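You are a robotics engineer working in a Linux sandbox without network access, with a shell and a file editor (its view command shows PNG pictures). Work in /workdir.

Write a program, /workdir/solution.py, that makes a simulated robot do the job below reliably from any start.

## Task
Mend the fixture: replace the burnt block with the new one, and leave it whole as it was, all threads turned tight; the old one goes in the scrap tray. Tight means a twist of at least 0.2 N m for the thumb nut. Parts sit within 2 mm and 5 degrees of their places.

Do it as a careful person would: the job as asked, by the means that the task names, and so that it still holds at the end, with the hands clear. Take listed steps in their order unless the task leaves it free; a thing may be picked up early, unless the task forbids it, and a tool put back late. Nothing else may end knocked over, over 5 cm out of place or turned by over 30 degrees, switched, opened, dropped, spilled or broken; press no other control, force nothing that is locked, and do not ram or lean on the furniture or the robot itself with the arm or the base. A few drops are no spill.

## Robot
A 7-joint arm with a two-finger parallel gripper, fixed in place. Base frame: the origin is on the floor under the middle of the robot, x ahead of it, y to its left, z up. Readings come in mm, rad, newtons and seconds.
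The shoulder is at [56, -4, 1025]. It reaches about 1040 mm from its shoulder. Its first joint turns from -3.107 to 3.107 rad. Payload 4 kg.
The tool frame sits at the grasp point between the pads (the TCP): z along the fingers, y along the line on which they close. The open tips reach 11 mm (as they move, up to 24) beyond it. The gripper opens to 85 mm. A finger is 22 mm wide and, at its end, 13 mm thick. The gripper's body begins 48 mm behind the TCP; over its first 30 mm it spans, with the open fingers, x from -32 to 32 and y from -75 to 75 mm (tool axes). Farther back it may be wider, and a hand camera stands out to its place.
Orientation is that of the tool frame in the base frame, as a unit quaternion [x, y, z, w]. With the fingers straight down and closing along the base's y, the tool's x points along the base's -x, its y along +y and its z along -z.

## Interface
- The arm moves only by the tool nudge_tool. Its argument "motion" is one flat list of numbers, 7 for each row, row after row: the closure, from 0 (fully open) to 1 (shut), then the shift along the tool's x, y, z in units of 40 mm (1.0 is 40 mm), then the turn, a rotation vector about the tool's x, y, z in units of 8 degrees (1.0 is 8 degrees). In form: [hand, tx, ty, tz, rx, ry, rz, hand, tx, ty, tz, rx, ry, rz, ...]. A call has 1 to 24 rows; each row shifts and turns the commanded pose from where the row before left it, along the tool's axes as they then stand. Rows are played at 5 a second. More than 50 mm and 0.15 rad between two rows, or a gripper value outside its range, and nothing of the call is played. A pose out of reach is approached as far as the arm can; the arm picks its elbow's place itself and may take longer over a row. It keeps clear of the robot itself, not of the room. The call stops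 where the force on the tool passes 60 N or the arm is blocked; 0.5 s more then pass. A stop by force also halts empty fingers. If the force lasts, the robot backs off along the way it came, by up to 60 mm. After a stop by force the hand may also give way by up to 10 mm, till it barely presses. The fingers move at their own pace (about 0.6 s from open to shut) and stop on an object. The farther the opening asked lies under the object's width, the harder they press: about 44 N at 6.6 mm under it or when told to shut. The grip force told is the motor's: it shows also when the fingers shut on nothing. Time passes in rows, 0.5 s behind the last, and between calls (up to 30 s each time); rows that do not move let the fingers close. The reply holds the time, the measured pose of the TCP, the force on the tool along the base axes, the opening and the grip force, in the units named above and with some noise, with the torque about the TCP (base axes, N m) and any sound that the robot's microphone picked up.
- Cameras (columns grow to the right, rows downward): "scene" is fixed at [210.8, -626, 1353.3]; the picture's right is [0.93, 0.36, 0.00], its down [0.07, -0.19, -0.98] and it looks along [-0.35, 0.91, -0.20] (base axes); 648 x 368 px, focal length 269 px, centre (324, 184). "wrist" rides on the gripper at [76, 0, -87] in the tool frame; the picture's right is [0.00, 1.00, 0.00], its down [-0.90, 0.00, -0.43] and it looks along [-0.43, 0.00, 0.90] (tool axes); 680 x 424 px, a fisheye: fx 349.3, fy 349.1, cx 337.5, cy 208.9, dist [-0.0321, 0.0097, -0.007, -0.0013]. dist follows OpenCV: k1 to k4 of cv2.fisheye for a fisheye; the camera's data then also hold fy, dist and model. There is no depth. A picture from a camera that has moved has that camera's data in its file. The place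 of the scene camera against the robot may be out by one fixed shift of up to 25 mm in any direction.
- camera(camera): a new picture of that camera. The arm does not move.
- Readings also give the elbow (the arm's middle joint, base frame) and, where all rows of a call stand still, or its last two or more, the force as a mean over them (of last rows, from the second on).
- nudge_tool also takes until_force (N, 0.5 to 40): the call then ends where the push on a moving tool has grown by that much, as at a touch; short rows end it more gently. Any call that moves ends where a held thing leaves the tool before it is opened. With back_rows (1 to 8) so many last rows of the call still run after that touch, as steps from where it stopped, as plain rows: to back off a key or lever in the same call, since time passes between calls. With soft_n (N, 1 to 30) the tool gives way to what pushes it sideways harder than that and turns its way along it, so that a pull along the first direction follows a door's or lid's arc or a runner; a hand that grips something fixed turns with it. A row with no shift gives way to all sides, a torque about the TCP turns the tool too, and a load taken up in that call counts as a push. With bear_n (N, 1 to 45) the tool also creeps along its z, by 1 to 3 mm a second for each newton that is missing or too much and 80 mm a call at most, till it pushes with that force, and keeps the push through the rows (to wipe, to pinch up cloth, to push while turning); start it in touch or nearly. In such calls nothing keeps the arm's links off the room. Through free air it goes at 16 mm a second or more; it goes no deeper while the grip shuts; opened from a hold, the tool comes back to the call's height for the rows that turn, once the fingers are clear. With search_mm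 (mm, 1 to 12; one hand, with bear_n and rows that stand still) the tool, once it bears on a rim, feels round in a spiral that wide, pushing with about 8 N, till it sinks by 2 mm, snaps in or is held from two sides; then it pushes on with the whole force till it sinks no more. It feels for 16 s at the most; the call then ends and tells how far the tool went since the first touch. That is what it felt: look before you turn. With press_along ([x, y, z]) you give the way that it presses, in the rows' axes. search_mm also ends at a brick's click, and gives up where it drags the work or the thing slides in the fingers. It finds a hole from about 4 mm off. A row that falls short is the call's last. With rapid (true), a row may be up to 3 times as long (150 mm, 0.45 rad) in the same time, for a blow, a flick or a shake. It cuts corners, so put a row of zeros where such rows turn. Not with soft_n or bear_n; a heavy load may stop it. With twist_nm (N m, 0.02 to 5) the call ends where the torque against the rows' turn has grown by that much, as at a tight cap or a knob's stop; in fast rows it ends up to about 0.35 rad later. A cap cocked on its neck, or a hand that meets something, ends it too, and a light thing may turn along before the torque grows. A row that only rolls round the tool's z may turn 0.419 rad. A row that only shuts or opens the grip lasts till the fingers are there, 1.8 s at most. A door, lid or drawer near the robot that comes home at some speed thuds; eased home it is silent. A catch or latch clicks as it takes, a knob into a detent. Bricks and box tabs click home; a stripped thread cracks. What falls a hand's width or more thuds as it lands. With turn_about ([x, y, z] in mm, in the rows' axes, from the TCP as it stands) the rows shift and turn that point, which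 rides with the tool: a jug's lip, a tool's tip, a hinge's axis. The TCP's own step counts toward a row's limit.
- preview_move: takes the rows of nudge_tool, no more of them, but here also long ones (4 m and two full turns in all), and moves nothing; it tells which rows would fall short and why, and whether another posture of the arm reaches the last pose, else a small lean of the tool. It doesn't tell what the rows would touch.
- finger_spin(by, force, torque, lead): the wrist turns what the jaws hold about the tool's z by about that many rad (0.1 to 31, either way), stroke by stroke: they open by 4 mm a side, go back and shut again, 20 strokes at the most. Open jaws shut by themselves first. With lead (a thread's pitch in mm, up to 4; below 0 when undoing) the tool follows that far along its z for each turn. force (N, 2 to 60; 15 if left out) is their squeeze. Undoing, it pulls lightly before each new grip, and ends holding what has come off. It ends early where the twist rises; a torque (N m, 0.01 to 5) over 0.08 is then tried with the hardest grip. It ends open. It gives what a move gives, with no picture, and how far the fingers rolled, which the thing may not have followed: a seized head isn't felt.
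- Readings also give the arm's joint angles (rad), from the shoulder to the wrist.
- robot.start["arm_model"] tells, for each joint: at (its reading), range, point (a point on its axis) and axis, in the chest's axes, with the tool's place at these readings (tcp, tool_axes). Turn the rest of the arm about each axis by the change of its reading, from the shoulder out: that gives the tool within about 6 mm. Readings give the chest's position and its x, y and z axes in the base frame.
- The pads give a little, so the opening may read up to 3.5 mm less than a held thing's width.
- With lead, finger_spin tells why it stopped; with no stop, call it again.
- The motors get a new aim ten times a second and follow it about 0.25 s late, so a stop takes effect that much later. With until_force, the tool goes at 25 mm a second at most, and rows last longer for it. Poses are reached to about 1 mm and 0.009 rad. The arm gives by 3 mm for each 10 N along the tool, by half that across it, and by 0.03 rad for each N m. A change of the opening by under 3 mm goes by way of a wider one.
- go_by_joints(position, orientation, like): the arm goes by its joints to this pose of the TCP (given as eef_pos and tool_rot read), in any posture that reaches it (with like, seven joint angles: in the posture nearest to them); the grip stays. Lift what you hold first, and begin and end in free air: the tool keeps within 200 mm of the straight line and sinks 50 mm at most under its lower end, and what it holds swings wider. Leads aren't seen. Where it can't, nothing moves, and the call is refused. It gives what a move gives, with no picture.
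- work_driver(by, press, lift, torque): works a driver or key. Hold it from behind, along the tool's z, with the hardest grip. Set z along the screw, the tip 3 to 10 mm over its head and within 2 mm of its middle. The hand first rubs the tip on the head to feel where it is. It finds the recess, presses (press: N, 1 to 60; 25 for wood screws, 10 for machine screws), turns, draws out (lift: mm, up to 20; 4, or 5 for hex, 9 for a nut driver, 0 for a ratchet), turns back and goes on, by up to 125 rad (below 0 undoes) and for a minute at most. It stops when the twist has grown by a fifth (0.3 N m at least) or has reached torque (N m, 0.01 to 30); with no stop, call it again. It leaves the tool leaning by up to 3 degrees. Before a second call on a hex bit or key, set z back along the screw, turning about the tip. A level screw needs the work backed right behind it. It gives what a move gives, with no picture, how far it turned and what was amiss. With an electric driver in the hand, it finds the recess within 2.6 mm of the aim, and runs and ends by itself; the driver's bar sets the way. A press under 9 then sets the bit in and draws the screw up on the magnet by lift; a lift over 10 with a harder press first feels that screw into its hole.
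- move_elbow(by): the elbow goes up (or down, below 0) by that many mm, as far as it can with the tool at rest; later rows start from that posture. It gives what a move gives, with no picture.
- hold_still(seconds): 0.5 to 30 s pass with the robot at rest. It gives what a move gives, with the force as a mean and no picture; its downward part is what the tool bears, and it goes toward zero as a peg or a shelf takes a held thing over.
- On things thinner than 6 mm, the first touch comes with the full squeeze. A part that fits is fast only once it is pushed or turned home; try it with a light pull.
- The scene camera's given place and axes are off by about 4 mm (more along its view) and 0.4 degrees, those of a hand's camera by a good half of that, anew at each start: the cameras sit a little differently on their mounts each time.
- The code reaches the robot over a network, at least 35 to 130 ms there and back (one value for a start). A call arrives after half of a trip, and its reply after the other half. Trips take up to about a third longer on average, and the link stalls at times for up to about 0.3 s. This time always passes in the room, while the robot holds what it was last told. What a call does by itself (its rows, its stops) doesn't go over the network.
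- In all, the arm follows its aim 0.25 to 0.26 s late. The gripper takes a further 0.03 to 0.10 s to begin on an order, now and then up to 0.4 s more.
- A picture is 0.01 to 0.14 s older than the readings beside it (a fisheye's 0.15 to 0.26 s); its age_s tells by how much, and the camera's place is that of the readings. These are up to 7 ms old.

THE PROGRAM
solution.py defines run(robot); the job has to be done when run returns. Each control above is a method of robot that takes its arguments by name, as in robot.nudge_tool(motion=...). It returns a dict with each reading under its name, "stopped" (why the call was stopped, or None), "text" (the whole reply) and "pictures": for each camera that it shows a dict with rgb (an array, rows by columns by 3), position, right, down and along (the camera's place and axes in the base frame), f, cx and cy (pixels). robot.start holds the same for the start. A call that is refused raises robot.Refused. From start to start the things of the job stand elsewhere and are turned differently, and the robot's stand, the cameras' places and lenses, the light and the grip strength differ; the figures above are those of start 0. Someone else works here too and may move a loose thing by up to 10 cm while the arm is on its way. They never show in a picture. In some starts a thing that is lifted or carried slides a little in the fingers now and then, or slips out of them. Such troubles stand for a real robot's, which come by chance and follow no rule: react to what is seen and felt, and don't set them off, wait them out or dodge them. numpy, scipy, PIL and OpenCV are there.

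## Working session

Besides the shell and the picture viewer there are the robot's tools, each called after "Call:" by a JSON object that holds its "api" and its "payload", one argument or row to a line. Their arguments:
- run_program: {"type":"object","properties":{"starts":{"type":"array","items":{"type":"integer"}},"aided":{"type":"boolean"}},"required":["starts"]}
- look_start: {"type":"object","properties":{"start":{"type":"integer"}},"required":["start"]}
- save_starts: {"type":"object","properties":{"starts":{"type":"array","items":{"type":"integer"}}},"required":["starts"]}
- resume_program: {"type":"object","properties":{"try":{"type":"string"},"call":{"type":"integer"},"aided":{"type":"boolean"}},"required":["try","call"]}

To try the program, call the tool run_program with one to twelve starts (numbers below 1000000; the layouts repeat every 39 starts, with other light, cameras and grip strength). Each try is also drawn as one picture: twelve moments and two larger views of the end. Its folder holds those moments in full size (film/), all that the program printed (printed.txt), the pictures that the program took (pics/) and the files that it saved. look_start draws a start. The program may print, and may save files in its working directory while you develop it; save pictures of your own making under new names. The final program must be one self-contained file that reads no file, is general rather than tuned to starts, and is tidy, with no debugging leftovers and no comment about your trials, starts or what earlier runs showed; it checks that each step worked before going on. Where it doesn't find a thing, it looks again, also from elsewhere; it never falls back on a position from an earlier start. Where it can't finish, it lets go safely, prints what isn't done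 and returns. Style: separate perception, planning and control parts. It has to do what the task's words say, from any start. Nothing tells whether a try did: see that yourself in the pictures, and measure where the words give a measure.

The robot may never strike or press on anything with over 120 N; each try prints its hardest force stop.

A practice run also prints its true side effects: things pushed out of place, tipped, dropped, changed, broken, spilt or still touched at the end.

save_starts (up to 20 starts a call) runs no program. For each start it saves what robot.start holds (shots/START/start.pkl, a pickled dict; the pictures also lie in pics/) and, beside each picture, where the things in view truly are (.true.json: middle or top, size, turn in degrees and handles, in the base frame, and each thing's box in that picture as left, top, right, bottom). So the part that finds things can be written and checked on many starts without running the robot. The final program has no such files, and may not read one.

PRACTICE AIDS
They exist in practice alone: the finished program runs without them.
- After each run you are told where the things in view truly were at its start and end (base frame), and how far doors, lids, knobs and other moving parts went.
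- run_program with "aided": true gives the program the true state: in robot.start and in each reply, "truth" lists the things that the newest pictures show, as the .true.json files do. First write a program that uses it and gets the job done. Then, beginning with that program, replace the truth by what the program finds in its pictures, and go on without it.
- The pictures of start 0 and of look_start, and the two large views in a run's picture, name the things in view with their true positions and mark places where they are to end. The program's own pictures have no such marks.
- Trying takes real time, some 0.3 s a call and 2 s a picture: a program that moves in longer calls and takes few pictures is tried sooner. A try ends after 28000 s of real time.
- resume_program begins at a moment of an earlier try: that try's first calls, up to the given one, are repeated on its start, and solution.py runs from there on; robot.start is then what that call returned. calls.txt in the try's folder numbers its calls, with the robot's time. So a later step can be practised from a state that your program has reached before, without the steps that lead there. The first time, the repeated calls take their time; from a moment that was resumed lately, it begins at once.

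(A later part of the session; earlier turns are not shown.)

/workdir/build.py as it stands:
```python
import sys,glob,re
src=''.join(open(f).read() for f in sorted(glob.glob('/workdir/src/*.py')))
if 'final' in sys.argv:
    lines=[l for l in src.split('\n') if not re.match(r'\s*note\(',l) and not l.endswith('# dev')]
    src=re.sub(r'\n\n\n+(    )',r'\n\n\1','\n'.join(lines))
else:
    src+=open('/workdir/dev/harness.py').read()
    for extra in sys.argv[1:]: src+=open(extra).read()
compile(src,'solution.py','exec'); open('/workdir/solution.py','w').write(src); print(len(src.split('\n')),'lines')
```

View /tmp/a.png

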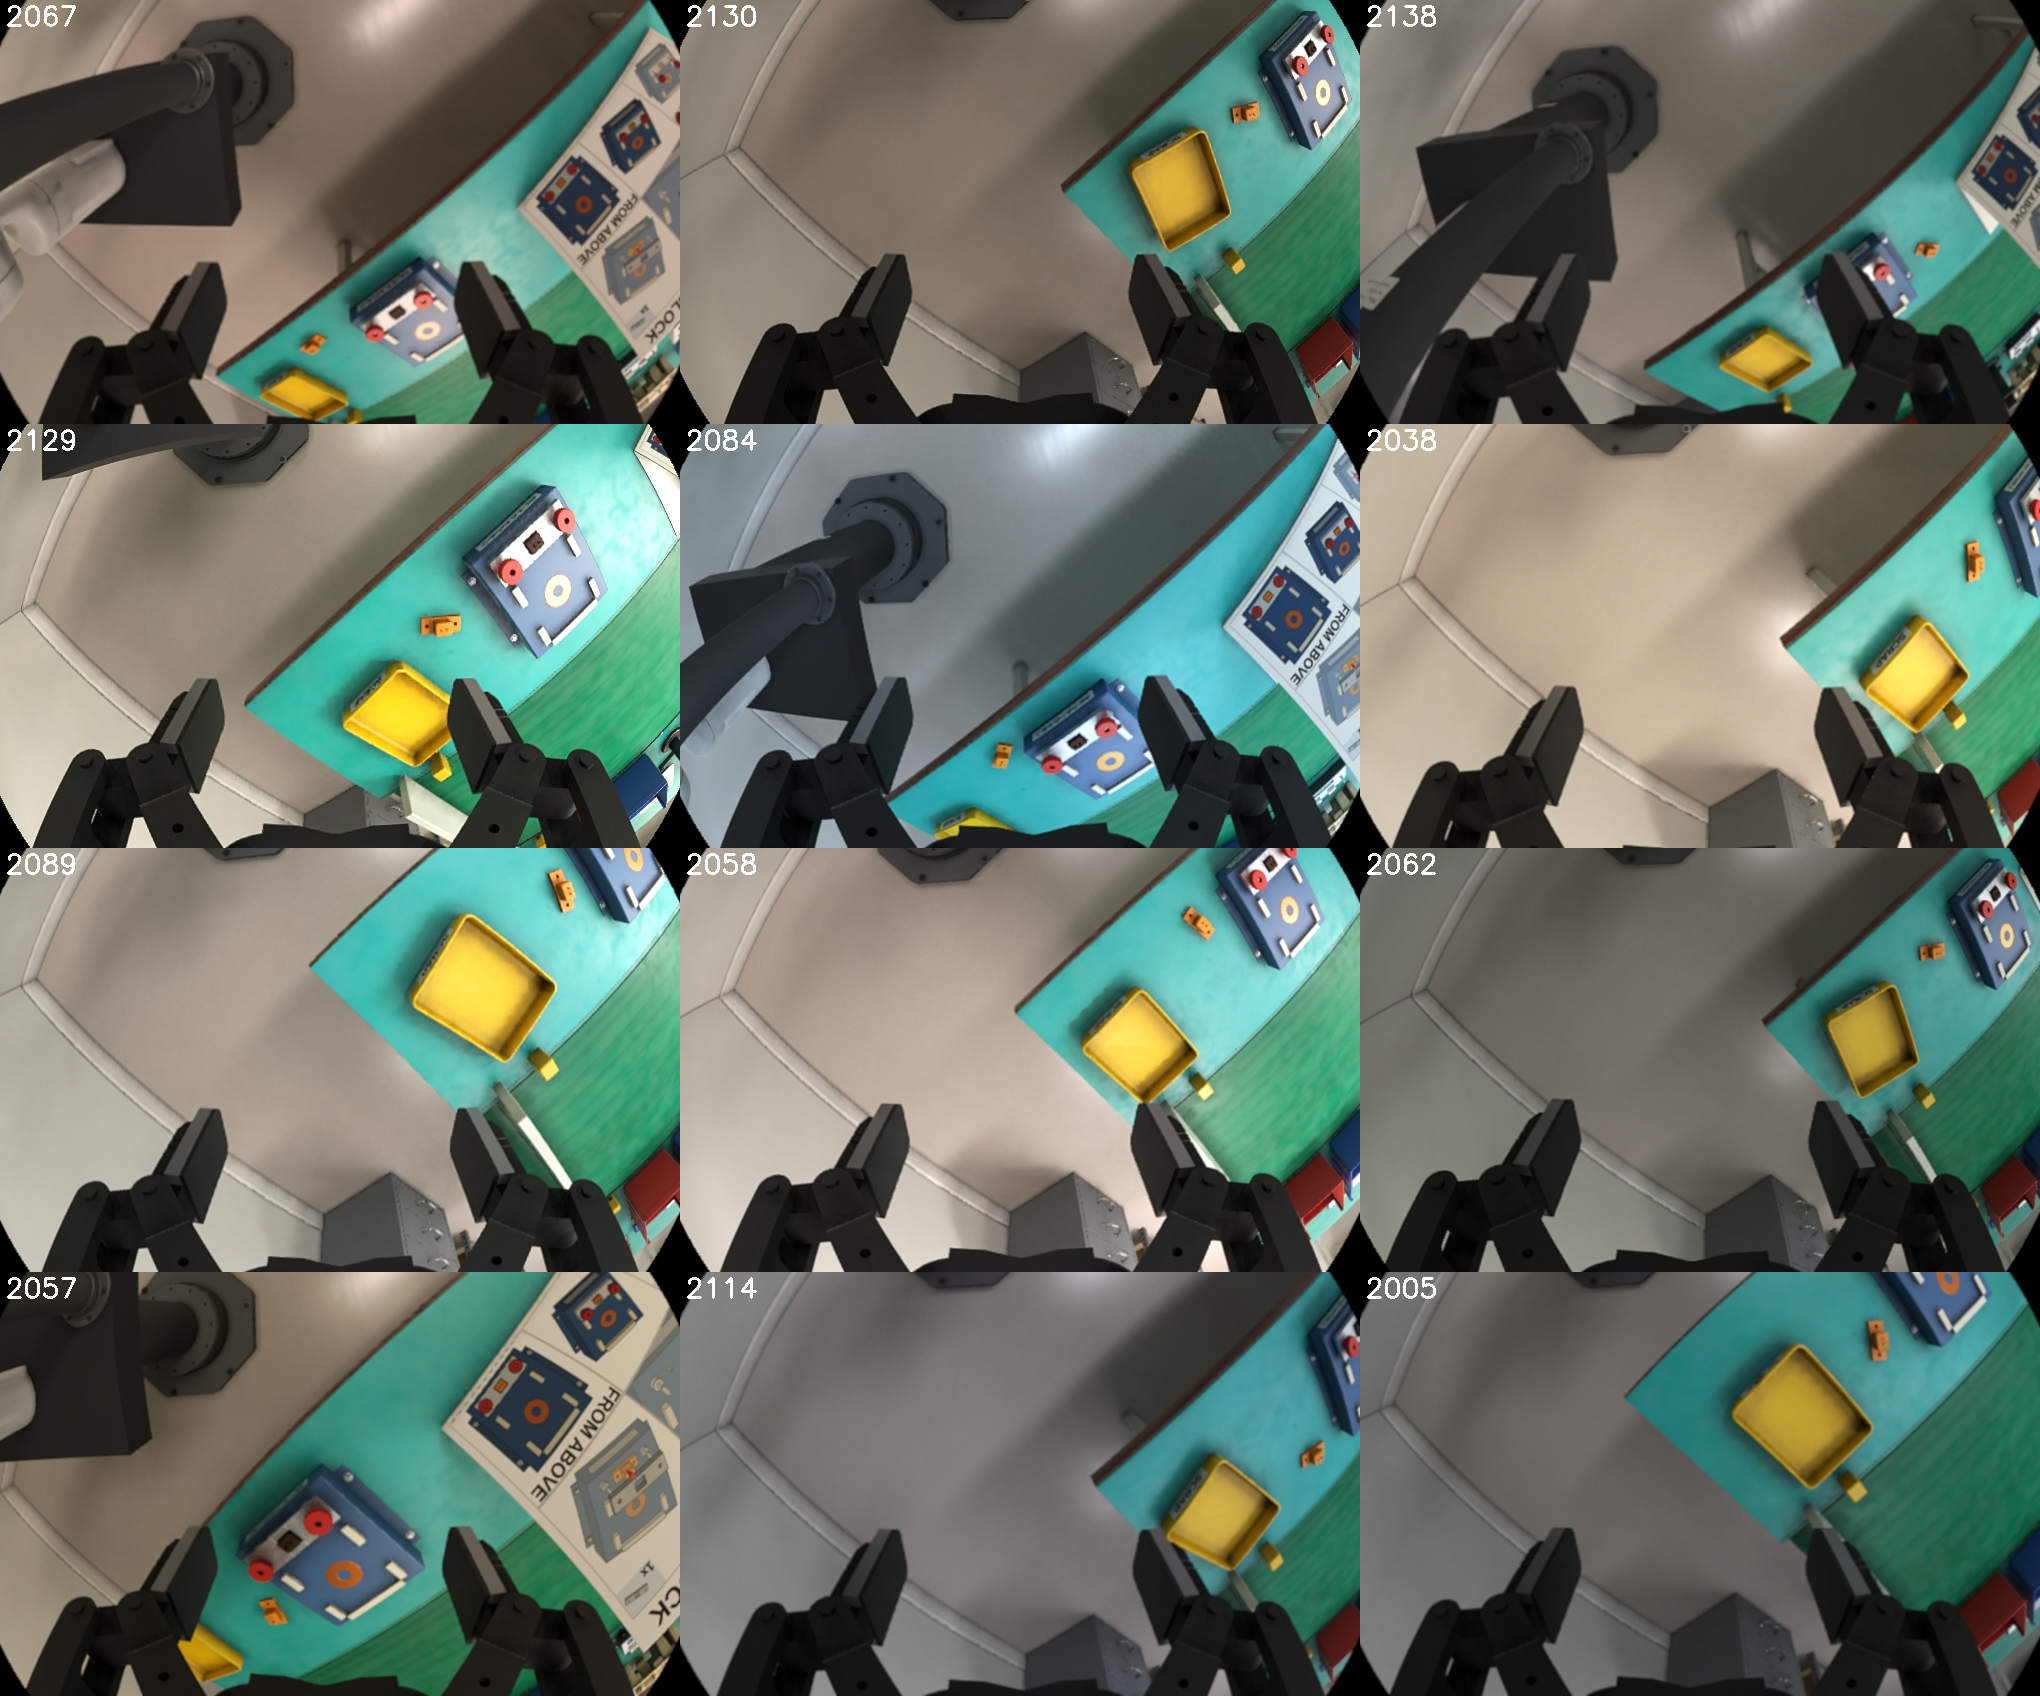

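```bash
cd /workdir && python3 build.py
```

```text
1748 lines
```

Call:
{"api": "run_program", "payload": {
  "starts": [2067,2129,2084,2038,2089,2138,2057,2005,2040,2130,1005,1007],
  "aided": true
}}

```text
start 2067: the program ran to its end; ended at 765 s after 457 calls; force stops 0; side effects: none; picture: runs/041_start2067/film.png
truly, at the start (base frame, mm): new block middle [397.0, 328.0, 763.0], turned 139.0 degrees; clamp plate middle [278.0, 462.0, 795.0], turned -45.0 degrees; thumb nut middle [245.0, 494.0, 807.0], turned -45.0 degrees; thumb nut middle [310.0, 429.0, 807.0], turned -45.0 degrees; burnt block middle [278.0, 462.0, 798.0], turned -45.0 degrees; scrap tray top [557.0, 301.0, 754.0], turned -43.0 degrees
truly, at the end (base frame, mm): new block middle [278.0, 462.0, 798.0], turned 135.0 degrees; clamp plate middle [277.0, 462.0, 795.0], turned -45.0 degrees; thumb nut middle [245.0, 494.0, 807.0], turned 171.0 degrees; thumb nut middle [310.0, 429.0, 807.0], turned 172.0 degrees; burnt block middle [557.0, 301.0, 767.0], turned -78.0 degrees; scrap tray top [557.0, 301.0, 754.0], turned -43.0 degrees; scrap tray middle [557.0, 301.0, 765.0], turned -43.0 degrees
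The fixture is mended.

start 2129: the program ran to its end; ended at 772 s after 466 calls; force stops 0; side effects: none; picture: runs/041_start2129/film.png
truly, at the start (base frame, mm): new block middle [399.0, 444.0, 763.0], turned -84.0 degrees; clamp plate middle [278.0, 532.0, 795.0], turned -45.0 degrees; thumb nut middle [245.0, 565.0, 807.0], turned -45.0 degrees; thumb nut middle [310.0, 500.0, 807.0], turned -45.0 degrees; burnt block middle [278.0, 532.0, 798.0], turned -45.0 degrees; scrap tray top [538.0, 413.0, 754.0], turned -38.0 degrees; scrap tray middle [538.0, 413.0, 765.0], turned -38.0 degrees
truly, at the end (base frame, mm): new block middle [278.0, 533.0, 798.0], turned -45.0 degrees; clamp plate middle [278.0, 532.0, 795.0], turned -45.0 degrees; thumb nut middle [245.0, 565.0, 807.0], turned 171.0 degrees; thumb nut middle [310.0, 500.0, 807.0], turned 171.0 degrees; burnt block middle [537.0, 415.0, 767.0], turned -72.0 degrees; scrap tray top [538.0, 413.0, 754.0], turned -38.0 degrees; scrap tray middle [538.0, 413.0, 765.0], turned -38.0 degrees
The fixture is mended.

start 2084: the program ran to its end; ended at 739 s after 455 calls; force stops 0; side effects: none; picture: runs/041_start2084/film.png
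truly, at the start (base frame, mm): new block middle [209.0, 429.0, 763.0], turned 167.0 degrees; clamp plate middle [136.0, 532.0, 795.0], turned -45.0 degrees; thumb nut middle [104.0, 565.0, 807.0], turned -45.0 degrees; thumb nut middle [169.0, 500.0, 807.0], turned -45.0 degrees; burnt block middle [136.0, 532.0, 798.0], turned -45.0 degrees; scrap tray top [444.0, 380.0, 754.0], turned -48.0 degrees
truly, at the end (base frame, mm): new block middle [136.0, 533.0, 798.0], turned 135.0 degrees; clamp plate middle [136.0, 532.0, 795.0], turned -45.0 degrees; thumb nut middle [104.0, 565.0, 807.0], turned -180.0 degrees; thumb nut middle [169.0, 500.0, 807.0], turned 173.0 degrees; burnt block middle [443.0, 381.0, 767.0], turned -82.0 degrees; scrap tray top [445.0, 380.0, 754.0], turned -48.0 degrees; scrap tray middle [445.0, 380.0, 765.0], turned -48.0 degrees
The fixture is mended.

start 2038: the program ran to its end; ended at 805 s after 438 calls; force stops 0; side effects: none; picture: runs/041_start2038/film.png
truly, at the start (base frame, mm): new block middle [370.0, 539.0, 763.0], turned 18.0 degrees; clamp plate middle [243.0, 639.0, 795.0], turned -45.0 degrees; thumb nut middle [210.0, 671.0, 807.0], turned -45.0 degrees; thumb nut middle [275.0, 606.0, 807.0], turned -45.0 degrees; burnt block middle [243.0, 639.0, 798.0], turned -45.0 degrees; scrap tray top [535.0, 481.0, 754.0], turned -35.0 degrees; scrap tray middle [535.0, 481.0, 765.0], turned -35.0 degrees
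truly, at the end (base frame, mm): new block middle [243.0, 639.0, 798.0], turned -46.0 degrees; clamp plate middle [242.0, 638.0, 795.0], turned -45.0 degrees; thumb nut middle [210.0, 671.0, 807.0], turned -176.0 degrees; thumb nut middle [275.0, 606.0, 807.0], turned 170.0 degrees; burnt block middle [534.0, 481.0, 767.0], turned -73.0 degrees; scrap tray top [535.0, 481.0, 754.0], turned -35.0 degrees; scrap tray middle [535.0, 481.0, 765.0], turned -35.0 degrees; leaflet middle [61.0, 958.0, 883.0], turned -37.0 degrees
The fixture is mended.

start 2089: the program ran to its end; ended at 807 s after 473 calls; force stops 0; side effects: none; picture: runs/041_start2089/film.png
truly, at the start (base frame, mm): new block middle [345.0, 552.0, 763.0], turned -151.0 degrees; clamp plate middle [207.0, 603.0, 795.0], turned -45.0 degrees; thumb nut middle [175.0, 636.0, 807.0], turned -45.0 degrees; thumb nut middle [240.0, 571.0, 807.0], turned -45.0 degrees; burnt block middle [207.0, 603.0, 798.0], turned -45.0 degrees; scrap tray top [479.0, 450.0, 754.0], turned -29.0 degrees; scrap tray middle [479.0, 450.0, 765.0], turned -29.0 degrees
truly, at the end (base frame, mm): new block middle [207.0, 603.0, 798.0], turned 135.0 degrees; clamp plate middle [207.0, 603.0, 795.0], turned -45.0 degrees; thumb nut middle [175.0, 636.0, 807.0], turned 178.0 degrees; thumb nut middle [240.0, 571.0, 807.0], turned 164.0 degrees; burnt block middle [479.0, 451.0, 767.0], turned -74.0 degrees; scrap tray top [479.0, 450.0, 754.0], turned -29.0 degrees; scrap tray middle [479.0, 450.0, 765.0], turned -29.0 degrees
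The fixture is mended.

start 2138: the program ran to its end; ended at 873 s after 501 calls; force stops 0; side effects: none; picture: runs/041_start2138/film.png
truly, at the start (base frame, mm): new block middle [105.0, 768.0, 763.0], turned -94.0 degrees; clamp plate middle [136.0, 603.0, 795.0], turned -45.0 degrees; thumb nut middle [104.0, 636.0, 807.0], turned -45.0 degrees; thumb nut middle [169.0, 571.0, 807.0], turned -45.0 degrees; burnt block middle [136.0, 603.0, 798.0], turned -45.0 degrees; scrap tray top [342.0, 490.0, 754.0], turned -42.0 degrees
truly, at the end (base frame, mm): new block middle [137.0, 603.0, 798.0], turned -45.0 degrees; clamp plate middle [136.0, 603.0, 795.0], turned -45.0 degrees; thumb nut middle [104.0, 636.0, 807.0], turned -172.0 degrees; thumb nut middle [169.0, 571.0, 807.0], turned 176.0 degrees; burnt block middle [342.0, 490.0, 767.0], turned -68.0 degrees; scrap tray top [342.0, 490.0, 754.0], turned -42.0 degrees; scrap tray middle [342.0, 490.0, 765.0], turned -42.0 degrees
The fixture is mended.

start 2057: the program ran to its end; ended at 777 s after 483 calls; force stops 0; side effects: none; picture: runs/041_start2057/film.png
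truly, at the start (base frame, mm): new block middle [404.0, 386.0, 763.0], turned -160.0 degrees; clamp plate middle [243.0, 426.0, 795.0], turned -45.0 degrees; thumb nut middle [210.0, 459.0, 807.0], turned -45.0 degrees; thumb nut middle [275.0, 394.0, 807.0], turned -45.0 degrees; burnt block middle [243.0, 426.0, 798.0], turned -45.0 degrees; scrap tray top [509.0, 227.0, 754.0], turned -53.0 degrees; leaflet middle [10.0, 785.0, 883.0], turned -34.0 degrees
truly, at the end (base frame, mm): new block middle [243.0, 426.0, 798.0], turned 135.0 degrees; clamp plate middle [243.0, 426.0, 795.0], turned -45.0 degrees; thumb nut middle [210.0, 459.0, 807.0], turned 169.0 degrees; thumb nut middle [275.0, 394.0, 807.0], turned 169.0 degrees; burnt block middle [507.0, 227.0, 767.0], turned -85.0 degrees; scrap tray top [509.0, 227.0, 754.0], turned -53.0 degrees; scrap tray middle [509.0, 227.0, 765.0], turned -53.0 degrees
The fixture is mended.

start 2005: the program ran to its end; ended at 867 s after 503 calls; force stops 0; side effects: none; picture: runs/041_start2005/film.png
truly, at the start (base frame, mm): new block middle [373.0, 497.0, 763.0], turned 13.0 degrees; clamp plate middle [207.0, 532.0, 795.0], turned -45.0 degrees; thumb nut middle [175.0, 565.0, 807.0], turned -45.0 degrees; thumb nut middle [240.0, 500.0, 807.0], turned -45.0 degrees; burnt block middle [207.0, 532.0, 798.0], turned -45.0 degrees; scrap tray top [481.0, 400.0, 754.0], turned -42.0 degrees; scrap tray middle [481.0, 400.0, 765.0], turned -42.0 degrees
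truly, at the end (base frame, mm): new block middle [207.0, 532.0, 798.0], turned -45.0 degrees; clamp plate middle [207.0, 532.0, 795.0], turned -45.0 degrees; thumb nut middle [175.0, 565.0, 807.0], turned 173.0 degrees; thumb nut middle [240.0, 500.0, 807.0], turned 168.0 degrees; burnt block middle [481.0, 398.0, 767.0], turned -76.0 degrees; scrap tray top [481.0, 400.0, 754.0], turned -42.0 degrees; scrap tray middle [481.0, 400.0, 765.0], turned -42.0 degrees
The fixture is mended.

start 2040: the program ran to its end; ended at 759 s after 440 calls; force stops 0; side effects: none; picture: runs/041_start2040/film.png
truly, at the start (base frame, mm): new block middle [124.0, 476.0, 763.0], turned -60.0 degrees; clamp plate middle [101.0, 568.0, 795.0], turned -45.0 degrees; thumb nut middle [69.0, 600.0, 807.0], turned -45.0 degrees; thumb nut middle [134.0, 535.0, 807.0], turned -45.0 degrees; burnt block middle [101.0, 568.0, 798.0], turned -45.0 degrees; scrap tray top [301.0, 443.0, 754.0], turned -132.0 degrees
truly, at the end (base frame, mm): new block middle [101.0, 568.0, 798.0], turned -45.0 degrees; clamp plate middle [101.0, 568.0, 795.0], turned -45.0 degrees; thumb nut middle [69.0, 600.0, 807.0], turned 180.0 degrees; thumb nut middle [134.0, 535.0, 807.0], turned 179.0 degrees; burnt block middle [300.0, 444.0, 767.0], turned -69.0 degrees; scrap tray middle [301.0, 443.0, 765.0], turned -132.0 degrees
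The fixture is mended.

start 2130: the program ran to its end; ended at 747 s after 435 calls; force stops 0; side effects: none; picture: runs/041_start2130/film.png
truly, at the start (base frame, mm): new block middle [398.0, 446.0, 763.0], turned 108.0 degrees; clamp plate middle [278.0, 532.0, 795.0], turned -45.0 degrees; thumb nut middle [245.0, 565.0, 807.0], turned -45.0 degrees; thumb nut middle [310.0, 500.0, 807.0], turned -45.0 degrees; burnt block middle [278.0, 532.0, 798.0], turned -45.0 degrees; scrap tray top [520.0, 349.0, 754.0], turned -58.0 degrees; scrap tray middle [520.0, 349.0, 765.0], turned -58.0 degrees
truly, at the end (base frame, mm): new block middle [278.0, 532.0, 798.0], turned 135.0 degrees; clamp plate middle [278.0, 533.0, 795.0], turned -46.0 degrees; thumb nut middle [245.0, 565.0, 807.0], turned 170.0 degrees; thumb nut middle [310.0, 500.0, 807.0], turned 165.0 degrees; burnt block middle [519.0, 348.0, 767.0], turned -75.0 degrees; scrap tray middle [520.0, 349.0, 765.0], turned -58.0 degrees
The fixture is mended.

start 1005: the program ran to its end; ended at 843 s after 494 calls; force stops 0; side effects: none; picture: runs/041_start1005/film.png
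truly, at the start (base frame, mm): new block middle [318.0, 508.0, 763.0], turned -122.0 degrees; clamp plate middle [207.0, 603.0, 795.0], turned -45.0 degrees; thumb nut middle [175.0, 636.0, 807.0], turned -45.0 degrees; thumb nut middle [240.0, 571.0, 807.0], turned -45.0 degrees; burnt block middle [207.0, 603.0, 798.0], turned -45.0 degrees; scrap tray top [507.0, 434.0, 754.0], turned -41.0 degrees
truly, at the end (base frame, mm): new block middle [207.0, 603.0, 798.0], turned -45.0 degrees; clamp plate middle [207.0, 603.0, 795.0], turned -45.0 degrees; thumb nut middle [175.0, 636.0, 807.0], turned 173.0 degrees; thumb nut middle [240.0, 571.0, 807.0], turned 157.0 degrees; burnt block middle [508.0, 435.0, 767.0], turned -77.0 degrees; scrap tray top [507.0, 434.0, 754.0], turned -41.0 degrees; scrap tray middle [507.0, 434.0, 765.0], turned -41.0 degrees
The fixture is mended.

start 1007: the program ran to its end; ended at 975 s after 556 calls; force stops 0; side effects: none; picture: runs/041_start1007/film.png
truly, at the start (base frame, mm): new block middle [105.0, 768.0, 763.0], turned -94.0 degrees; clamp plate middle [136.0, 603.0, 795.0], turned -45.0 degrees; thumb nut middle [104.0, 636.0, 807.0], turned -45.0 degrees; thumb nut middle [169.0, 571.0, 807.0], turned -45.0 degrees; burnt block middle [136.0, 603.0, 798.0], turned -45.0 degrees; scrap tray top [342.0, 490.0, 754.0], turned -42.0 degrees; scrap tray middle [342.0, 490.0, 765.0], turned -42.0 degrees
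truly, at the end (base frame, mm): new block middle [136.0, 603.0, 798.0], turned -45.0 degrees; clamp plate middle [136.0, 603.0, 795.0], turned -46.0 degrees; thumb nut middle [104.0, 636.0, 807.0], turned 173.0 degrees; thumb nut middle [169.0, 571.0, 807.0], turned 80.0 degrees; burnt block middle [341.0, 491.0, 767.0], turned -68.0 degrees; scrap tray top [342.0, 490.0, 754.0], turned -42.0 degrees; scrap tray middle [342.0, 490.0, 765.0], turned -42.0 degrees
The fixture is mended.
```

```bash
cd /workdir; for d in runs/041_*; do echo "== $d"; grep -E "MISHAP|NO ROOM|STOPPED|KEYS|calibrated|orange|final|in the tray" $d/notes.txt | cut -c1-220; done
```

```text
== runs/041_start1005
[32] calibrated 0.98 [207.3  603.04 784.6 ] -45.03 [0.59 0.59 2.72] [0.01 0.14 0.05]
[188] in the tray 942.68
[233] STOPPED stopped in row 6: the held thing left the tool; the commanded pose is now the measured one
[233] MISHAP the part left the fingers t: 386.0 | eef_pos: [242.2, 639.2, 831.3] | tool_rot: [0.383, 0.924, 0.0, 0.001] | wrist_force: [0.7, 0.2, 0.4] | moment: [-0.03, 0.02, -0.02] | finger_gap: 24.7 | grip_force: 0.1 
[270] KEYS {'the tool went since the first touch': [0.8, -0.7, -8.1]}
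[270] STOPPED stopped in row 2: it sank and bears again, or is held from two sides; the commanded pose is now the measured one
[487] in the tray 912.11
[494] final clamp plate 0.98 (0.3,-0.1,6.4 yaw -0.3 tilt 1.1 ends 1)
[494] final left thumb nut 0.86 (-45.9,0.1,13.7 yaw -0.0 tilt 0.5 ends 0)
[494] final right thumb nut 0.86 (46.2,0.1,14.2 yaw 0.0 tilt 1.5 ends 1)
[494] orange [1.0, 1.0]
== runs/041_start1007
[4] KEYS {'out of reach, approached as far as the arm can': "row 6 (row 6: the arm would meet the robot's body; short by 7.0 mm and 0.122 rad)"}
[33] calibrated 0.99 [136.28 602.96 785.02] -45.09 [ 0.79 -2.59  4.58] [-0.05 -0.3  -0.06]
[199] in the tray 992.08
[256] KEYS {'the tool went since the first touch': [-0.8, 0.8, -0.3]}
[273] MISHAP the fingers met something beside the left thumb nut t: 458.4 | eef_pos: [173.9, 693.5, 815.9] | tool_rot: [0.842, 0.54, -0.001, 0.0] | wrist_force: [-0.4, -0.4, 1.2] | moment: [0.01, 0.01, 0.0] | finger_gap:
[414] MISHAP the right thumb nut had to be laid out first t: 722.1 | eef_pos: [197.9, 600.2, 838.0] | tool_rot: [0.797, 0.432, 0.371, -0.201] | wrist_force: [-0.6, -0.8, 0.0] | moment: [0.02, 0.0, 0.0] | finger_gap: 35.2
[456] KEYS {'the tool went since the first touch': [-0.7, -0.6, -5.0]}
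[456] STOPPED stopped in row 2: it sank and bears again, or is held from two sides; the commanded pose is now the measured one
[549] in the tray 995.30
[556] final clamp plate 0.94 (-0.2,-0.4,7.9 yaw -0.4 tilt 1.8 ends 1)
[556] final left thumb nut 0.91 (-45.7,-0.3,14.8 yaw 0.0 tilt 0.4 ends 0)
[556] final right thumb nut 0.80 (45.9,-0.2,15.3 yaw 0.0 tilt 1.3 ends 1)
[556] orange [1.0, 1.0]
== runs/041_start2005
[29] calibrated 0.98 [206.77 532.53 784.45] -44.88 [ 1.79  1.31 -0.34] [-0.14  0.13 -0.11]
[209] in the tray 950.27
[218] MISHAP the new block is not between the fingers t: 374.8 | eef_pos: [372.3, 496.3, 780.3] | tool_rot: [0.994, 0.111, 0.0, -0.001] | wrist_force: [0.0, 0.1, 0.7] | mean force: [-0.13, 0.05, 0.06] | moment: [0.03, -0
[297] KEYS {'the tool went since the first touch': [-0.1, 0.0, -7.7]}
[297] STOPPED stopped in row 2: it sank and bears again, or is held from two sides; the commanded pose is now the measured one
[327] KEYS {'the tool went since the first touch': [-0.3, -0.5, -0.8]}
[407] KEYS {'the tool went since the first touch': [-1.0, -1.0, -5.3]}
[407] STOPPED stopped in row 2: it sank and bears again, or is held from two sides; the commanded pose is now the measured one
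[496] in the tray 939.85
[503] final clamp plate 0.97 (-0.0,0.1,7.0 yaw 0.0 tilt 1.0 ends 1)
[503] final left thumb nut 0.83 (-46.1,-0.2,13.4 yaw 0.0 tilt 0.4 ends 0)
[503] final right thumb nut 0.76 (46.2,-0.0,14.3 yaw 0.0 tilt 1.1 ends 1)
[503] orange [1.0, 1.0]
== runs/041_start2038
[31] calibrated 0.99 [242.09 639.18 784.79] -44.87 [-0.56 -0.34  3.39] [-0.14 -0.01 -0.27]
[190] in the tray 1000.18
[241] KEYS {'the tool went since the first touch': [-1.0, 0.7, -0.5]}
[431] in the tray 1003.61
[438] final clamp plate 0.98 (-0.0,-0.1,6.8 yaw 0.5 tilt 1.2 ends 1)
[438] final left thumb nut 0.90 (-46.0,-0.1,13.7 yaw 0.0 tilt 0.3 ends 0)
[438] final right thumb nut 0.83 (46.2,0.1,14.3 yaw 0.0 tilt 1.2 ends 1)
[438] orange [1.0, 1.0]
== runs/041_start2040
[30] calibrated 0.99 [101.19 568.26 784.71] -45.05 [ 0.09  0.34 -0.11] [ 0.05 -0.01  0.05]
[192] in the tray 963.38
[247] KEYS {'the tool went since the first touch': [0.5, -1.3, -8.3]}
[247] STOPPED stopped in row 2: it sank and bears again, or is held from two sides; the commanded pose is now the measured one
[433] in the tray 951.65
[440] final clamp plate 0.97 (0.3,-0.1,6.1 yaw -0.4 tilt 1.3 ends 1)
[440] final left thumb nut 0.92 (-45.6,0.0,14.2 yaw 0.0 tilt 0.9 ends 1)
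[440] final right thumb nut 0.93 (46.1,0.1,14.8 yaw 0.0 tilt 1.3 ends 1)
[440] orange [1.0, 1.0]
== runs/041_start2057
[31] calibrated 0.98 [242.28 425.92 784.87] -45.10 [ 3.18  2.07 -0.78] [-0.04  0.11 -0.01]
[205] in the tray 974.86
[260] KEYS {'the tool went since the first touch': [0.1, -0.5, -7.9]}
[260] STOPPED stopped in row 2: it sank and bears again, or is held from two sides; the commanded pose is now the measured one
[476] in the tray 978.82
[483] final clamp plate 0.99 (0.2,0.4,6.3 yaw -0.0 tilt 0.9 ends 1)
[483] final left thumb nut 0.86 (-46.1,-0.1,13.3 yaw -0.0 tilt 0.2 ends -0)
[483] final right thumb nut 0.78 (46.2,-0.0,14.0 yaw 0.0 tilt 1.1 ends 1)
[483] orange [1.0, 1.0]
== runs/041_start2067
[37] calibrated 0.99 [277.5  462.21 784.17] -44.90 [-0.64 -0.27  1.67] [-0.   -0.13 -0.02]
[202] in the tray 1031.33
[258] KEYS {'the tool went since the first touch': [-1.7, 0.0, -8.0]}
[258] STOPPED stopped in row 2: it sank and bears again, or is held from two sides; the commanded pose is now the measured one
[451] in the tray 1016.05
[457] final clamp plate 0.98 (-0.8,-0.3,6.9 yaw 0.1 tilt 1.3 ends 1)
[457] final left thumb nut 0.84 (-46.2,-0.1,14.1 yaw -0.0 tilt 1.1 ends -1)
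[457] final right thumb nut 0.76 (46.2,0.1,13.8 yaw -0.0 tilt 1.1 ends 1)
[457] orange [1.0, 1.0]
== runs/041_start2084
[3] KEYS {'stops so far': 1}
[3] STOPPED stopped in row 2: the arm was blocked (arm near the robot's body); the commanded pose is now the measured one
[4] KEYS {'stops so far': 1}
[5] KEYS {'stops so far': 1}
[6] KEYS {'stops so far': 1}
[8] KEYS {'stops so far': 1}
[9] KEYS {'stops so far': 1}
[10] KEYS {'stops so far': 1}
[12] KEYS {'stops so far': 1}
[13] KEYS {'stops so far': 1}
[14] KEYS {'stops so far': 1}
[16] KEYS {'stops so far': 1}
[17] KEYS {'stops so far': 1}
[18] KEYS {'stops so far': 1}
[20] KEYS {'stops so far': 1}
[21] KEYS {'stops so far': 1}
[23] KEYS {'stops so far': 1}
[24] KEYS {'stops so far': 1}
[25] KEYS {'stops so far': 1}
[27] KEYS {'stops so far': 1}
[28] KEYS {'stops so far': 1}
[29] KEYS {'stops so far': 1}
[31] KEYS {'stops so far': 1}
[32] KEYS {'stops so far': 1}
[33] calibrated 0.98 [136.17 532.18 784.44] -45.25 [-3.16  2.39 -0.21] [-0.22  0.08  0.34]
[34] KEYS {'stops so far': 1}
[35] KEYS {'stops so far': 1}
[36] KEYS {'stops so far': 1}
[37] KEYS {'stops so far': 1}
[38] KEYS {'stops so far': 1}
[39] KEYS {'stops so far': 1}
[40] KEYS {'stops so far': 1}
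[41] KEYS {'stops so far': 1}
[42] KEYS {'stops so far': 1}
[43] KEYS {'stops so far': 1}
[44] KEYS {'stops so far': 1}
[45] KEYS {'stops so far': 1}
[46] KEYS {'stops so far': 1}
[47] KEYS {'stops so far': 1}
[48] KEYS {'stops so far': 1}
[49] KEYS {'stops so far': 1}
[50] KEYS {'stops so far': 1}
[51] KEYS {'stops so far': 1}
[52] KEYS {'stops so far': 1}
[53] KEYS {'stops so far': 1}
[54] KEYS {'stops so far': 1}
[55] KEYS {'stops so far': 1}
[56] KEYS {'stops so far': 1}
[57] KEYS {'stops so far': 1}
[58] KEYS {'stops so far': 1}
[59] KEYS {'stops so far': 1}
[60] KEYS {'stops so far': 1}
[61] KEYS {'stops so far': 1}
[62] KEYS {'stops so far': 1}
[63] KEYS {'stops so far': 1}
[64] KEYS {'stops so far': 1}
[65] KEYS {'stops so far': 1}
[66] KEYS {'stops so far': 1}
[67] KEYS {'stops so far': 1}
[68] KEYS {'stops so far': 1}
[69] KEYS {'stops so far': 1}
[70] KEYS {'stops so far': 1}
[71] KEYS {'stops so far': 1}
[72] KEYS {'stops so far': 1}
[73] KEYS {'stops so far': 1}
[74] KEYS {'stops so far': 1}
[75] KEYS {'stops so far': 1}
[76] KEYS {'stops so far': 1}
[77] KEYS {'stops so far': 1}
[78] KEYS {'stops so far': 1}
[79] KEYS {'stops so far': 1}
[80] KEYS {'stops so far': 1}
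[81] KEYS {'stops so far': 1}
[82] KEYS {'stops so far': 1}
[83] KEYS {'stops so far': 1}
[84] KEYS {'stops so far': 1}
[85] KEYS {'stops so far': 1}
[87] KEYS {'stops so far': 1}
[88] KEYS {'stops so far': 1}
[89] KEYS {'stops so far': 1}
[91] KEYS {'stops so far': 1}
[92] KEYS {'stops so far': 1}
[93] KEYS {'stops so far': 1}
[95] KEYS {'stops so far': 1}
[96] KEYS {'stops so far': 1}
[97] KEYS {'stops so far': 1}
[98] KEYS {'stops so far': 1}
[99] KEYS {'stops so far': 1}
[100] KEYS {'stops so far': 1}
[101] KEYS {'stops so far': 1}
[102] KEYS {'stops so far': 1}
[103] KEYS {'stops so far': 1}
[104] KEYS {'stops so far': 1}
[105] KEYS {'stops so far': 1}
[106] KEYS {'stops so far': 1}
[107] KEYS {'stops so far': 1}
[108] KEYS {'stops so far': 1}
[109] KEYS {'stops so far': 1}
[110] KEYS {'stops so far': 1}
[111] KEYS {'stops so far': 1}
[112] KEYS {'stops so far': 1}
[113] KEYS {'stops so far': 1}
[114] KEYS {'stops so far': 1}
[115] KEYS {'stops so far': 1}
[116] KEYS {'stops so far': 1}
[117] KEYS {'stops so far': 1}
[118] KEYS {'stops so far': 1}
[119] KEYS {'stops so far': 1}
[120] KEYS {'stops so far': 1}
[121] KEYS {'stops so far': 1}
[122] KEYS {'stops so far': 1}
[123] KEYS {'stops so far': 1}
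[124] KEYS {'stops so far': 1}
[125] KEYS {'stops so far': 1}
[126] KEYS {'stops so far': 1}
[127] KEYS {'stops so far': 1}
[128] KEYS {'stops so far': 1}
[129] KEYS {'stops so far': 1}
[130] KEYS {'stops so far': 1}
[131] KEYS {'stops so far': 1}
[132] KEYS {'stops so far': 1}
[133] KEYS {'stops so far': 1}
[134] KEYS {'stops so far': 1}
[135] KEYS {'stops so far': 1}
[136] KEYS {'stops so far': 1}
[138] KEYS {'stops so far': 1}
[139] KEYS {'stops so far': 1}
[140] KEYS {'stops so far': 1}
[142] KEYS {'stops so far': 1}
[143] KEYS {'stops so far': 1}
[144] KEYS {'stops so far': 1}
[146] KEYS {'stops so far': 1}
[147] KEYS {'stops so far': 1}
[148] KEYS {'stops so far': 1}
[150] KEYS {'stops so far': 1}
[151] KEYS {'stops so far': 1}
[152] KEYS {'stops so far': 1}
[153] KEYS {'stops so far': 1}
[154] KEYS {'stops so far': 1}
[155] KEYS {'stops so far': 1}
[156] KEYS {'stops so far': 1}
[157] KEYS {'stops so far': 1}
[158] KEYS {'stops so far': 1}
[159] KEYS {'stops so far': 1}
[160] KEYS {'stops so far': 1}
[161] KEYS {'stops so far': 1}
[162] KEYS {'stops so far': 1}
[163] KEYS {'stops so far': 1}
[165] KEYS {'stops so far': 1}
[166] KEYS {'stops so far': 1}
[167] KEYS {'stops so far': 1}
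[169] KEYS {'stops so far': 1}
[170] KEYS {'stops so far': 1}
[171] KEYS {'stops so far': 1}
[173] KEYS {'stops so far': 1}
[174] KEYS {'stops so far': 1}
[176] KEYS {'stops so far': 1}
[177] KEYS {'stops so far': 1}
[178] KEYS {'stops so far': 1}
[179] KEYS {'stops so far': 1}
[180] KEYS {'stops so far': 1}
[181] KEYS {'stops so far': 1}
[182] KEYS {'stops so far': 1}
[183] KEYS {'stops so far': 1}
[184] KEYS {'stops so far': 1}
[186] KEYS {'stops so far': 1}
[187] KEYS {'stops so far': 1}
[188] KEYS {'stops so far': 1}
[190] KEYS {'stops so far': 1}
[191] KEYS {'stops so far': 1}
[192] KEYS {'stops so far': 1}
[194] KEYS {'stops so far': 1}
[195] KEYS {'stops so far': 1}
[196] KEYS {'stops so far': 1}
[197] KEYS {'stops so far': 1}
[198] KEYS {'stops so far': 1}
[199] in the tray 950.77
[200] KEYS {'stops so far': 1}
[201] KEYS {'stops so far': 1}
[202] KEYS {'stops so far': 1}
[204] KEYS {'stops so far': 1}
[205] KEYS {'stops so far': 1}
[206] KEYS {'stops so far': 1}
[207] KEYS {'stops so far': 1}
[208] KEYS {'stops so far': 1}
[209] KEYS {'stops so far': 1}
[210] KEYS {'stops so far': 1}
[211] KEYS {'stops so far': 1}
[212] KEYS {'stops so far': 1}
[213] KEYS {'stops so far': 1}
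[214] KEYS {'stops so far': 1}
[215] KEYS {'stops so far': 1}
[216] KEYS {'stops so far': 1}
[217] KEYS {'stops so far': 1}
[219] KEYS {'stops so far': 1}
[220] KEYS {'stops so far': 1}
[221] KEYS {'stops so far': 1}
[222] KEYS {'stops so far': 1}
[223] KEYS {'stops so far': 1}
[224] KEYS {'stops so far': 1}
[225] KEYS {'stops so far': 1}
[226] KEYS {'stops so far': 1}
[228] KEYS {'stops so far': 1}
[229] KEYS {'stops so far': 1}
[230] KEYS {'stops so far': 1}
[232] KEYS {'stops so far': 1}
[233] KEYS {'stops so far': 1}
[234] KEYS {'stops so far': 1}
[236] KEYS {'stops so far': 1}
[237] KEYS {'stops so far': 1}
[238] KEYS {'stops so far': 1}
[239] KEYS {'stops so far': 1}
[240] KEYS {'stops so far': 1}
[241] KEYS {'stops so far': 1}
[242] KEYS {'stops so far': 1}
[243] KEYS {'stops so far': 1}
[244] KEYS {'stops so far': 1}
[245] KEYS {'stops so far': 1}
[247] KEYS {'stops so far': 1}
[248] KEYS {'stops so far': 1}
[249] KEYS {'stops so far': 1}
[250] KEYS {'stops so far': 1}
[251] KEYS {'stops so far': 1}
[252] KEYS {'stops so far': 1}
[253] KEYS {'stops so far': 1}
[254] KEYS {'stops so far': 1}
[255] KEYS {'stops so far': 1}
[256] KEYS {'stops so far': 1}
[257] KEYS {'stops so far': 1}
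[259] KEYS {'stops so far': 1}
[260] KEYS {'stops so far': 1}
[261] KEYS {'stops so far': 1}
[263] KEYS {'stops so far': 1}
[264] KEYS {'stops so far': 1}
[265] KEYS {'stops so far': 1}
[267] KEYS {'stops so far': 1}
[268] KEYS {'stops so far': 1}
[269] KEYS {'stops so far': 1}
[270] KEYS {'stops so far': 1}
[271] KEYS {'stops so far': 1}
[272] KEYS {'stops so far': 1}
[273] KEYS {'stops so far': 1}
[274] KEYS {'stops so far': 1}
[275] KEYS {'stops so far': 1}
[276] KEYS {'stops so far': 1}
[277] KEYS {'stops so far': 1}
[278] KEYS {'stops so far': 1}
[279] KEYS {'stops so far': 1}
[280] KEYS {'stops so far': 1}
[281] KEYS {'stops so far': 1}
[282] KEYS {'stops so far': 1}
[284] KEYS {'stops so far': 1}
[285] KEYS {'stops so far': 1}
[286] KEYS {'stops so far': 1}
[287] KEYS {'stops so far': 1}
[288] KEYS {'stops so far': 1}
[290] KEYS {'stops so far': 1}
[291] KEYS {'stops so far': 1}
[292] KEYS {'stops so far': 1}
[294] KEYS {'stops so far': 1}
[295] KEYS {'stops so far': 1}
[296] KEYS {'stops so far': 1}
[297] KEYS {'stops so far': 1}
[298] KEYS {'stops so far': 1}
[299] KEYS {'stops so far': 1}
[300] KEYS {'stops so far': 1}
[301] KEYS {'stops so far': 1}
[302] KEYS {'stops so far': 1}
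[303] KEYS {'stops so far': 1}
[304] KEYS {'stops so far': 1}
[305] KEYS {'stops so far': 1}
[306] KEYS {'stops so far': 1}
[307] KEYS {'stops so far': 1}
[308] KEYS {'stops so far': 1}
[309] KEYS {'stops so far': 1}
[310] KEYS {'stops so far': 1}
[311] KEYS {'stops so far': 1}
[312] KEYS {'stops so far': 1}
[313] KEYS {'stops so far': 1}
[314] KEYS {'stops so far': 1}
[315] KEYS {'stops so far': 1}
[316] KEYS {'stops so far': 1}
[317] KEYS {'stops so far': 1}
[318] KEYS {'stops so far': 1}
[319] KEYS {'stops so far': 1}
[320] KEYS {'stops so far': 1}
[321] KEYS {'stops so far': 1}
[322] KEYS {'stops so far': 1}
[323] KEYS {'stops so far': 1}
[324] KEYS {'stops so far': 1}
[325] KEYS {'stops so far': 1}
[326] KEYS {'stops so far': 1}
[327] KEYS {'stops so far': 1}
[328] KEYS {'stops so far': 1}
[329] KEYS {'stops so far': 1}
[330] KEYS {'stops so far': 1}
[331] KEYS {'stops so far': 1}
[332] KEYS {'stops so far': 1}
[333] KEYS {'stops so far': 1}
[334] KEYS {'stops so far': 1}
[335] KEYS {'stops so far': 1}
[336] KEYS {'stops so far': 1}
[337] KEYS {'stops so far': 1}
[338] KEYS {'stops so far': 1}
[340] KEYS {'stops so far': 1}
[341] KEYS {'stops so far': 1}
[342] KEYS {'stops so far': 1}
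[343] KEYS {'stops so far': 1}
[344] KEYS {'stops so far': 1}
[345] KEYS {'stops so far': 1}
[346] KEYS {'stops so far': 1}
[347] KEYS {'stops so far': 1}
[348] KEYS {'stops so far': 1}
[349] KEYS {'stops so far': 1}
[350] KEYS {'stops so far': 1}
[352] KEYS {'stops so far': 1}
[353] KEYS {'stops so far': 1}
[354] KEYS {'stops so far': 1}
[355] KEYS {'stops so far': 1}
[356] KEYS {'stops so far': 1}
[357] KEYS {'stops so far': 1}
[358] KEYS {'stops so far': 1}
[359] KEYS {'stops so far': 1}
[361] KEYS {'stops so far': 1}
[362] KEYS {'stops so far': 1}
[363] KEYS {'stops so far': 1}
[365] KEYS {'stops so far': 1}
[366] KEYS {'stops so far': 1}
[367] KEYS {'stops so far': 1}
[368] KEYS {'stops so far': 1}
[369] KEYS {'stops so far': 1}
[370] KEYS {'stops so far': 1}
[371] KEYS {'stops so far': 1}
[372] KEYS {'stops so far': 1}
[373] KEYS {'stops so far': 1}
[374] KEYS {'stops so far': 1}
[375] KEYS {'stops so far': 1}
[376] KEYS {'stops so far': 1}
[377] KEYS {'stops so far': 1}
[378] KEYS {'stops so far': 1}
[379] KEYS {'stops so far': 1}
[380] KEYS {'stops so far': 1}
[381] KEYS {'stops so far': 1}
[382] KEYS {'stops so far': 1}
[383] KEYS {'stops so far': 1}
[384] KEYS {'stops so far': 1}
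[385] KEYS {'stops so far': 1}
[386] KEYS {'stops so far': 1}
[387] KEYS {'stops so far': 1}
[388] KEYS {'stops so far': 1}
[389] KEYS {'stops so far': 1}
[390] KEYS {'stops so far': 1}
[391] KEYS {'stops so far': 1}
[392] KEYS {'stops so far': 1}
[393] KEYS {'stops so far': 1}
[394] KEYS {'stops so far': 1}
[395] KEYS {'stops so far': 1}
[396] KEYS {'stops so far': 1}
[397] KEYS {'stops so far': 1}
[398] KEYS {'stops so far': 1}
[399] KEYS {'stops so far': 1}
[400] KEYS {'stops so far': 1}
[401] KEYS {'stops so far': 1}
[402] KEYS {'stops so far': 1}
[403] KEYS {'stops so far': 1}
[404] KEYS {'stops so far': 1}
[405] KEYS {'stops so far': 1}
[406] KEYS {'stops so far': 1}
[407] KEYS {'stops so far': 1}
[408] KEYS {'stops so far': 1}
[409] KEYS {'stops so far': 1}
[410] KEYS {'stops so far': 1}
[411] KEYS {'stops so far': 1}
[412] KEYS {'stops so far': 1}
[413] KEYS {'stops so far': 1}
[414] KEYS {'stops so far': 1}
[415] KEYS {'stops so far': 1}
[416] KEYS {'stops so far': 1}
[417] KEYS {'stops so far': 1}
[418] KEYS {'stops so far': 1}
[419] KEYS {'stops so far': 1}
[420] KEYS {'stops so far': 1}
[421] KEYS {'stops so far': 1}
[422] KEYS {'stops so far': 1}
[423] KEYS {'stops so far': 1}
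[424] KEYS {'stops so far': 1}
[425] KEYS {'stops so far': 1}
[426] KEYS {'stops so far': 1}
[427] KEYS {'stops so far': 1}
[428] KEYS {'stops so far': 1}
[429] KEYS {'stops so far': 1}
[430] KEYS {'stops so far': 1}
[431] KEYS {'stops so far': 1}
[432] KEYS {'stops so far': 1}
[433] KEYS {'stops so far': 1}
[434] KEYS {'stops so far': 1}
[435] KEYS {'stops so far': 1}
[436] KEYS {'stops so far': 1}
[437] KEYS {'stops so far': 1}
[438] KEYS {'stops so far': 1}
[439] KEYS {'stops so far': 1}
[440] KEYS {'stops so far': 1}
[441] KEYS {'stops so far': 1}
[442] KEYS {'stops so far': 1}
[443] KEYS {'stops so far': 1}
[444] KEYS {'stops so far': 1}
[445] KEYS {'stops so far': 1}
[446] in the tray 953.55
[447] KEYS {'stops so far': 1}
[448] KEYS {'stops so far': 1}
[449] KEYS {'stops so far': 1}
[451] KEYS {'stops so far': 1}
[452] KEYS {'stops so far': 1}
[453] KEYS {'stops so far': 1}
[454] final clamp plate 0.98 (0.1,-0.2,6.5 yaw -0.1 tilt 0.9 ends 1)
[454] final left thumb nut 0.93 (-45.6,0.1,14.1 yaw 0.0 tilt 0.4 ends 0)
[454] final right thumb nut 0.90 (46.4,0.2,14.3 yaw 0.0 tilt 1.2 ends 1)
[454] orange [1.0, 1.0]
== runs/041_start2089
[31] calibrated 0.99 [207.99 603.51 784.76] -45.05 [-0.38 -0.39 -1.73] [-0.12  0.08  0.21]
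[196] in the tray 973.51
[466] in the tray 973.79
[473] final clamp plate 0.98 (-0.5,-0.5,6.0 yaw 0.1 tilt 1.1 ends 1)
[473] final left thumb nut 0.88 (-45.9,-0.0,13.8 yaw -0.0 tilt 0.6 ends 1)
[473] final right thumb nut 0.87 (46.0,0.1,14.6 yaw 0.0 tilt 1.3 ends 1)
[473] orange [1.0, 1.0]
== runs/041_start2129
[33] calibrated 0.98 [277.36 532.38 784.49] -45.09 [ 0.51  2.06 -1.97] [0.15 0.22 0.01]
[201] in the tray 972.28
[248] KEYS {'the tool went since the first touch': [0.2, -0.6, -8.0]}
[248] STOPPED stopped in row 2: it sank and bears again, or is held from two sides; the commanded pose is now the measured one
[458] in the tray 974.92
[466] final clamp plate 0.96 (-0.2,-0.2,5.9 yaw 0.4 tilt 1.2 ends 1)
[466] final left thumb nut 0.90 (-45.8,0.1,13.6 yaw -0.0 tilt 0.5 ends 1)
[466] final right thumb nut 0.88 (46.5,0.1,13.4 yaw 0.0 tilt 1.1 ends 1)
[466] orange [1.0, 1.0]
== runs/041_start2130
[33] calibrated 0.99 [277.41 532.6  784.94] -45.14 [-0.88  1.74 -5.8 ] [-0.   -0.07  0.22]
[192] in the tray 999.57
[214] KEYS {'the tool went since the first touch': [0.5, -1.0, 0.1]}
[254] KEYS {'the tool went since the first touch': [-0.4, -0.1, -0.1]}
[254] STOPPED stopped in row 2: it sank and bears again, or is held from two sides; the commanded pose is now the measured one
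[428] in the tray 998.87
[435] final clamp plate 0.98 (-0.6,-0.0,6.2 yaw -0.5 tilt 1.0 ends 1)
[435] final left thumb nut 0.87 (-45.7,-0.1,14.4 yaw 0.0 tilt 0.3 ends 0)
[435] final right thumb nut 0.88 (46.4,0.0,13.1 yaw 0.0 tilt 1.1 ends 1)
[435] orange [1.0, 1.0]
== runs/041_start2138
[31] calibrated 0.98 [136.1  603.51 784.77] -44.98 [-2.55  1.91  0.07] [-0.19  0.23  0.11]
[81] NO ROOM left thumb nut
[229] in the tray 965.71
[289] KEYS {'the tool went since the first touch': [-0.8, 0.6, -0.5]}
[327] KEYS {'the tool went since the first touch': [-0.1, 0.0, -0.6]}
[495] in the tray 968.91
[501] final clamp plate 0.96 (-0.3,0.0,6.9 yaw -0.4 tilt 0.6 ends 1)
[501] final left thumb nut 0.82 (-46.0,-0.1,13.2 yaw -0.0 tilt 0.7 ends -0)
[501] final right thumb nut 0.75 (46.4,0.1,13.9 yaw -0.0 tilt 1.0 ends 1)
[501] orange [1.0, 1.0]
```

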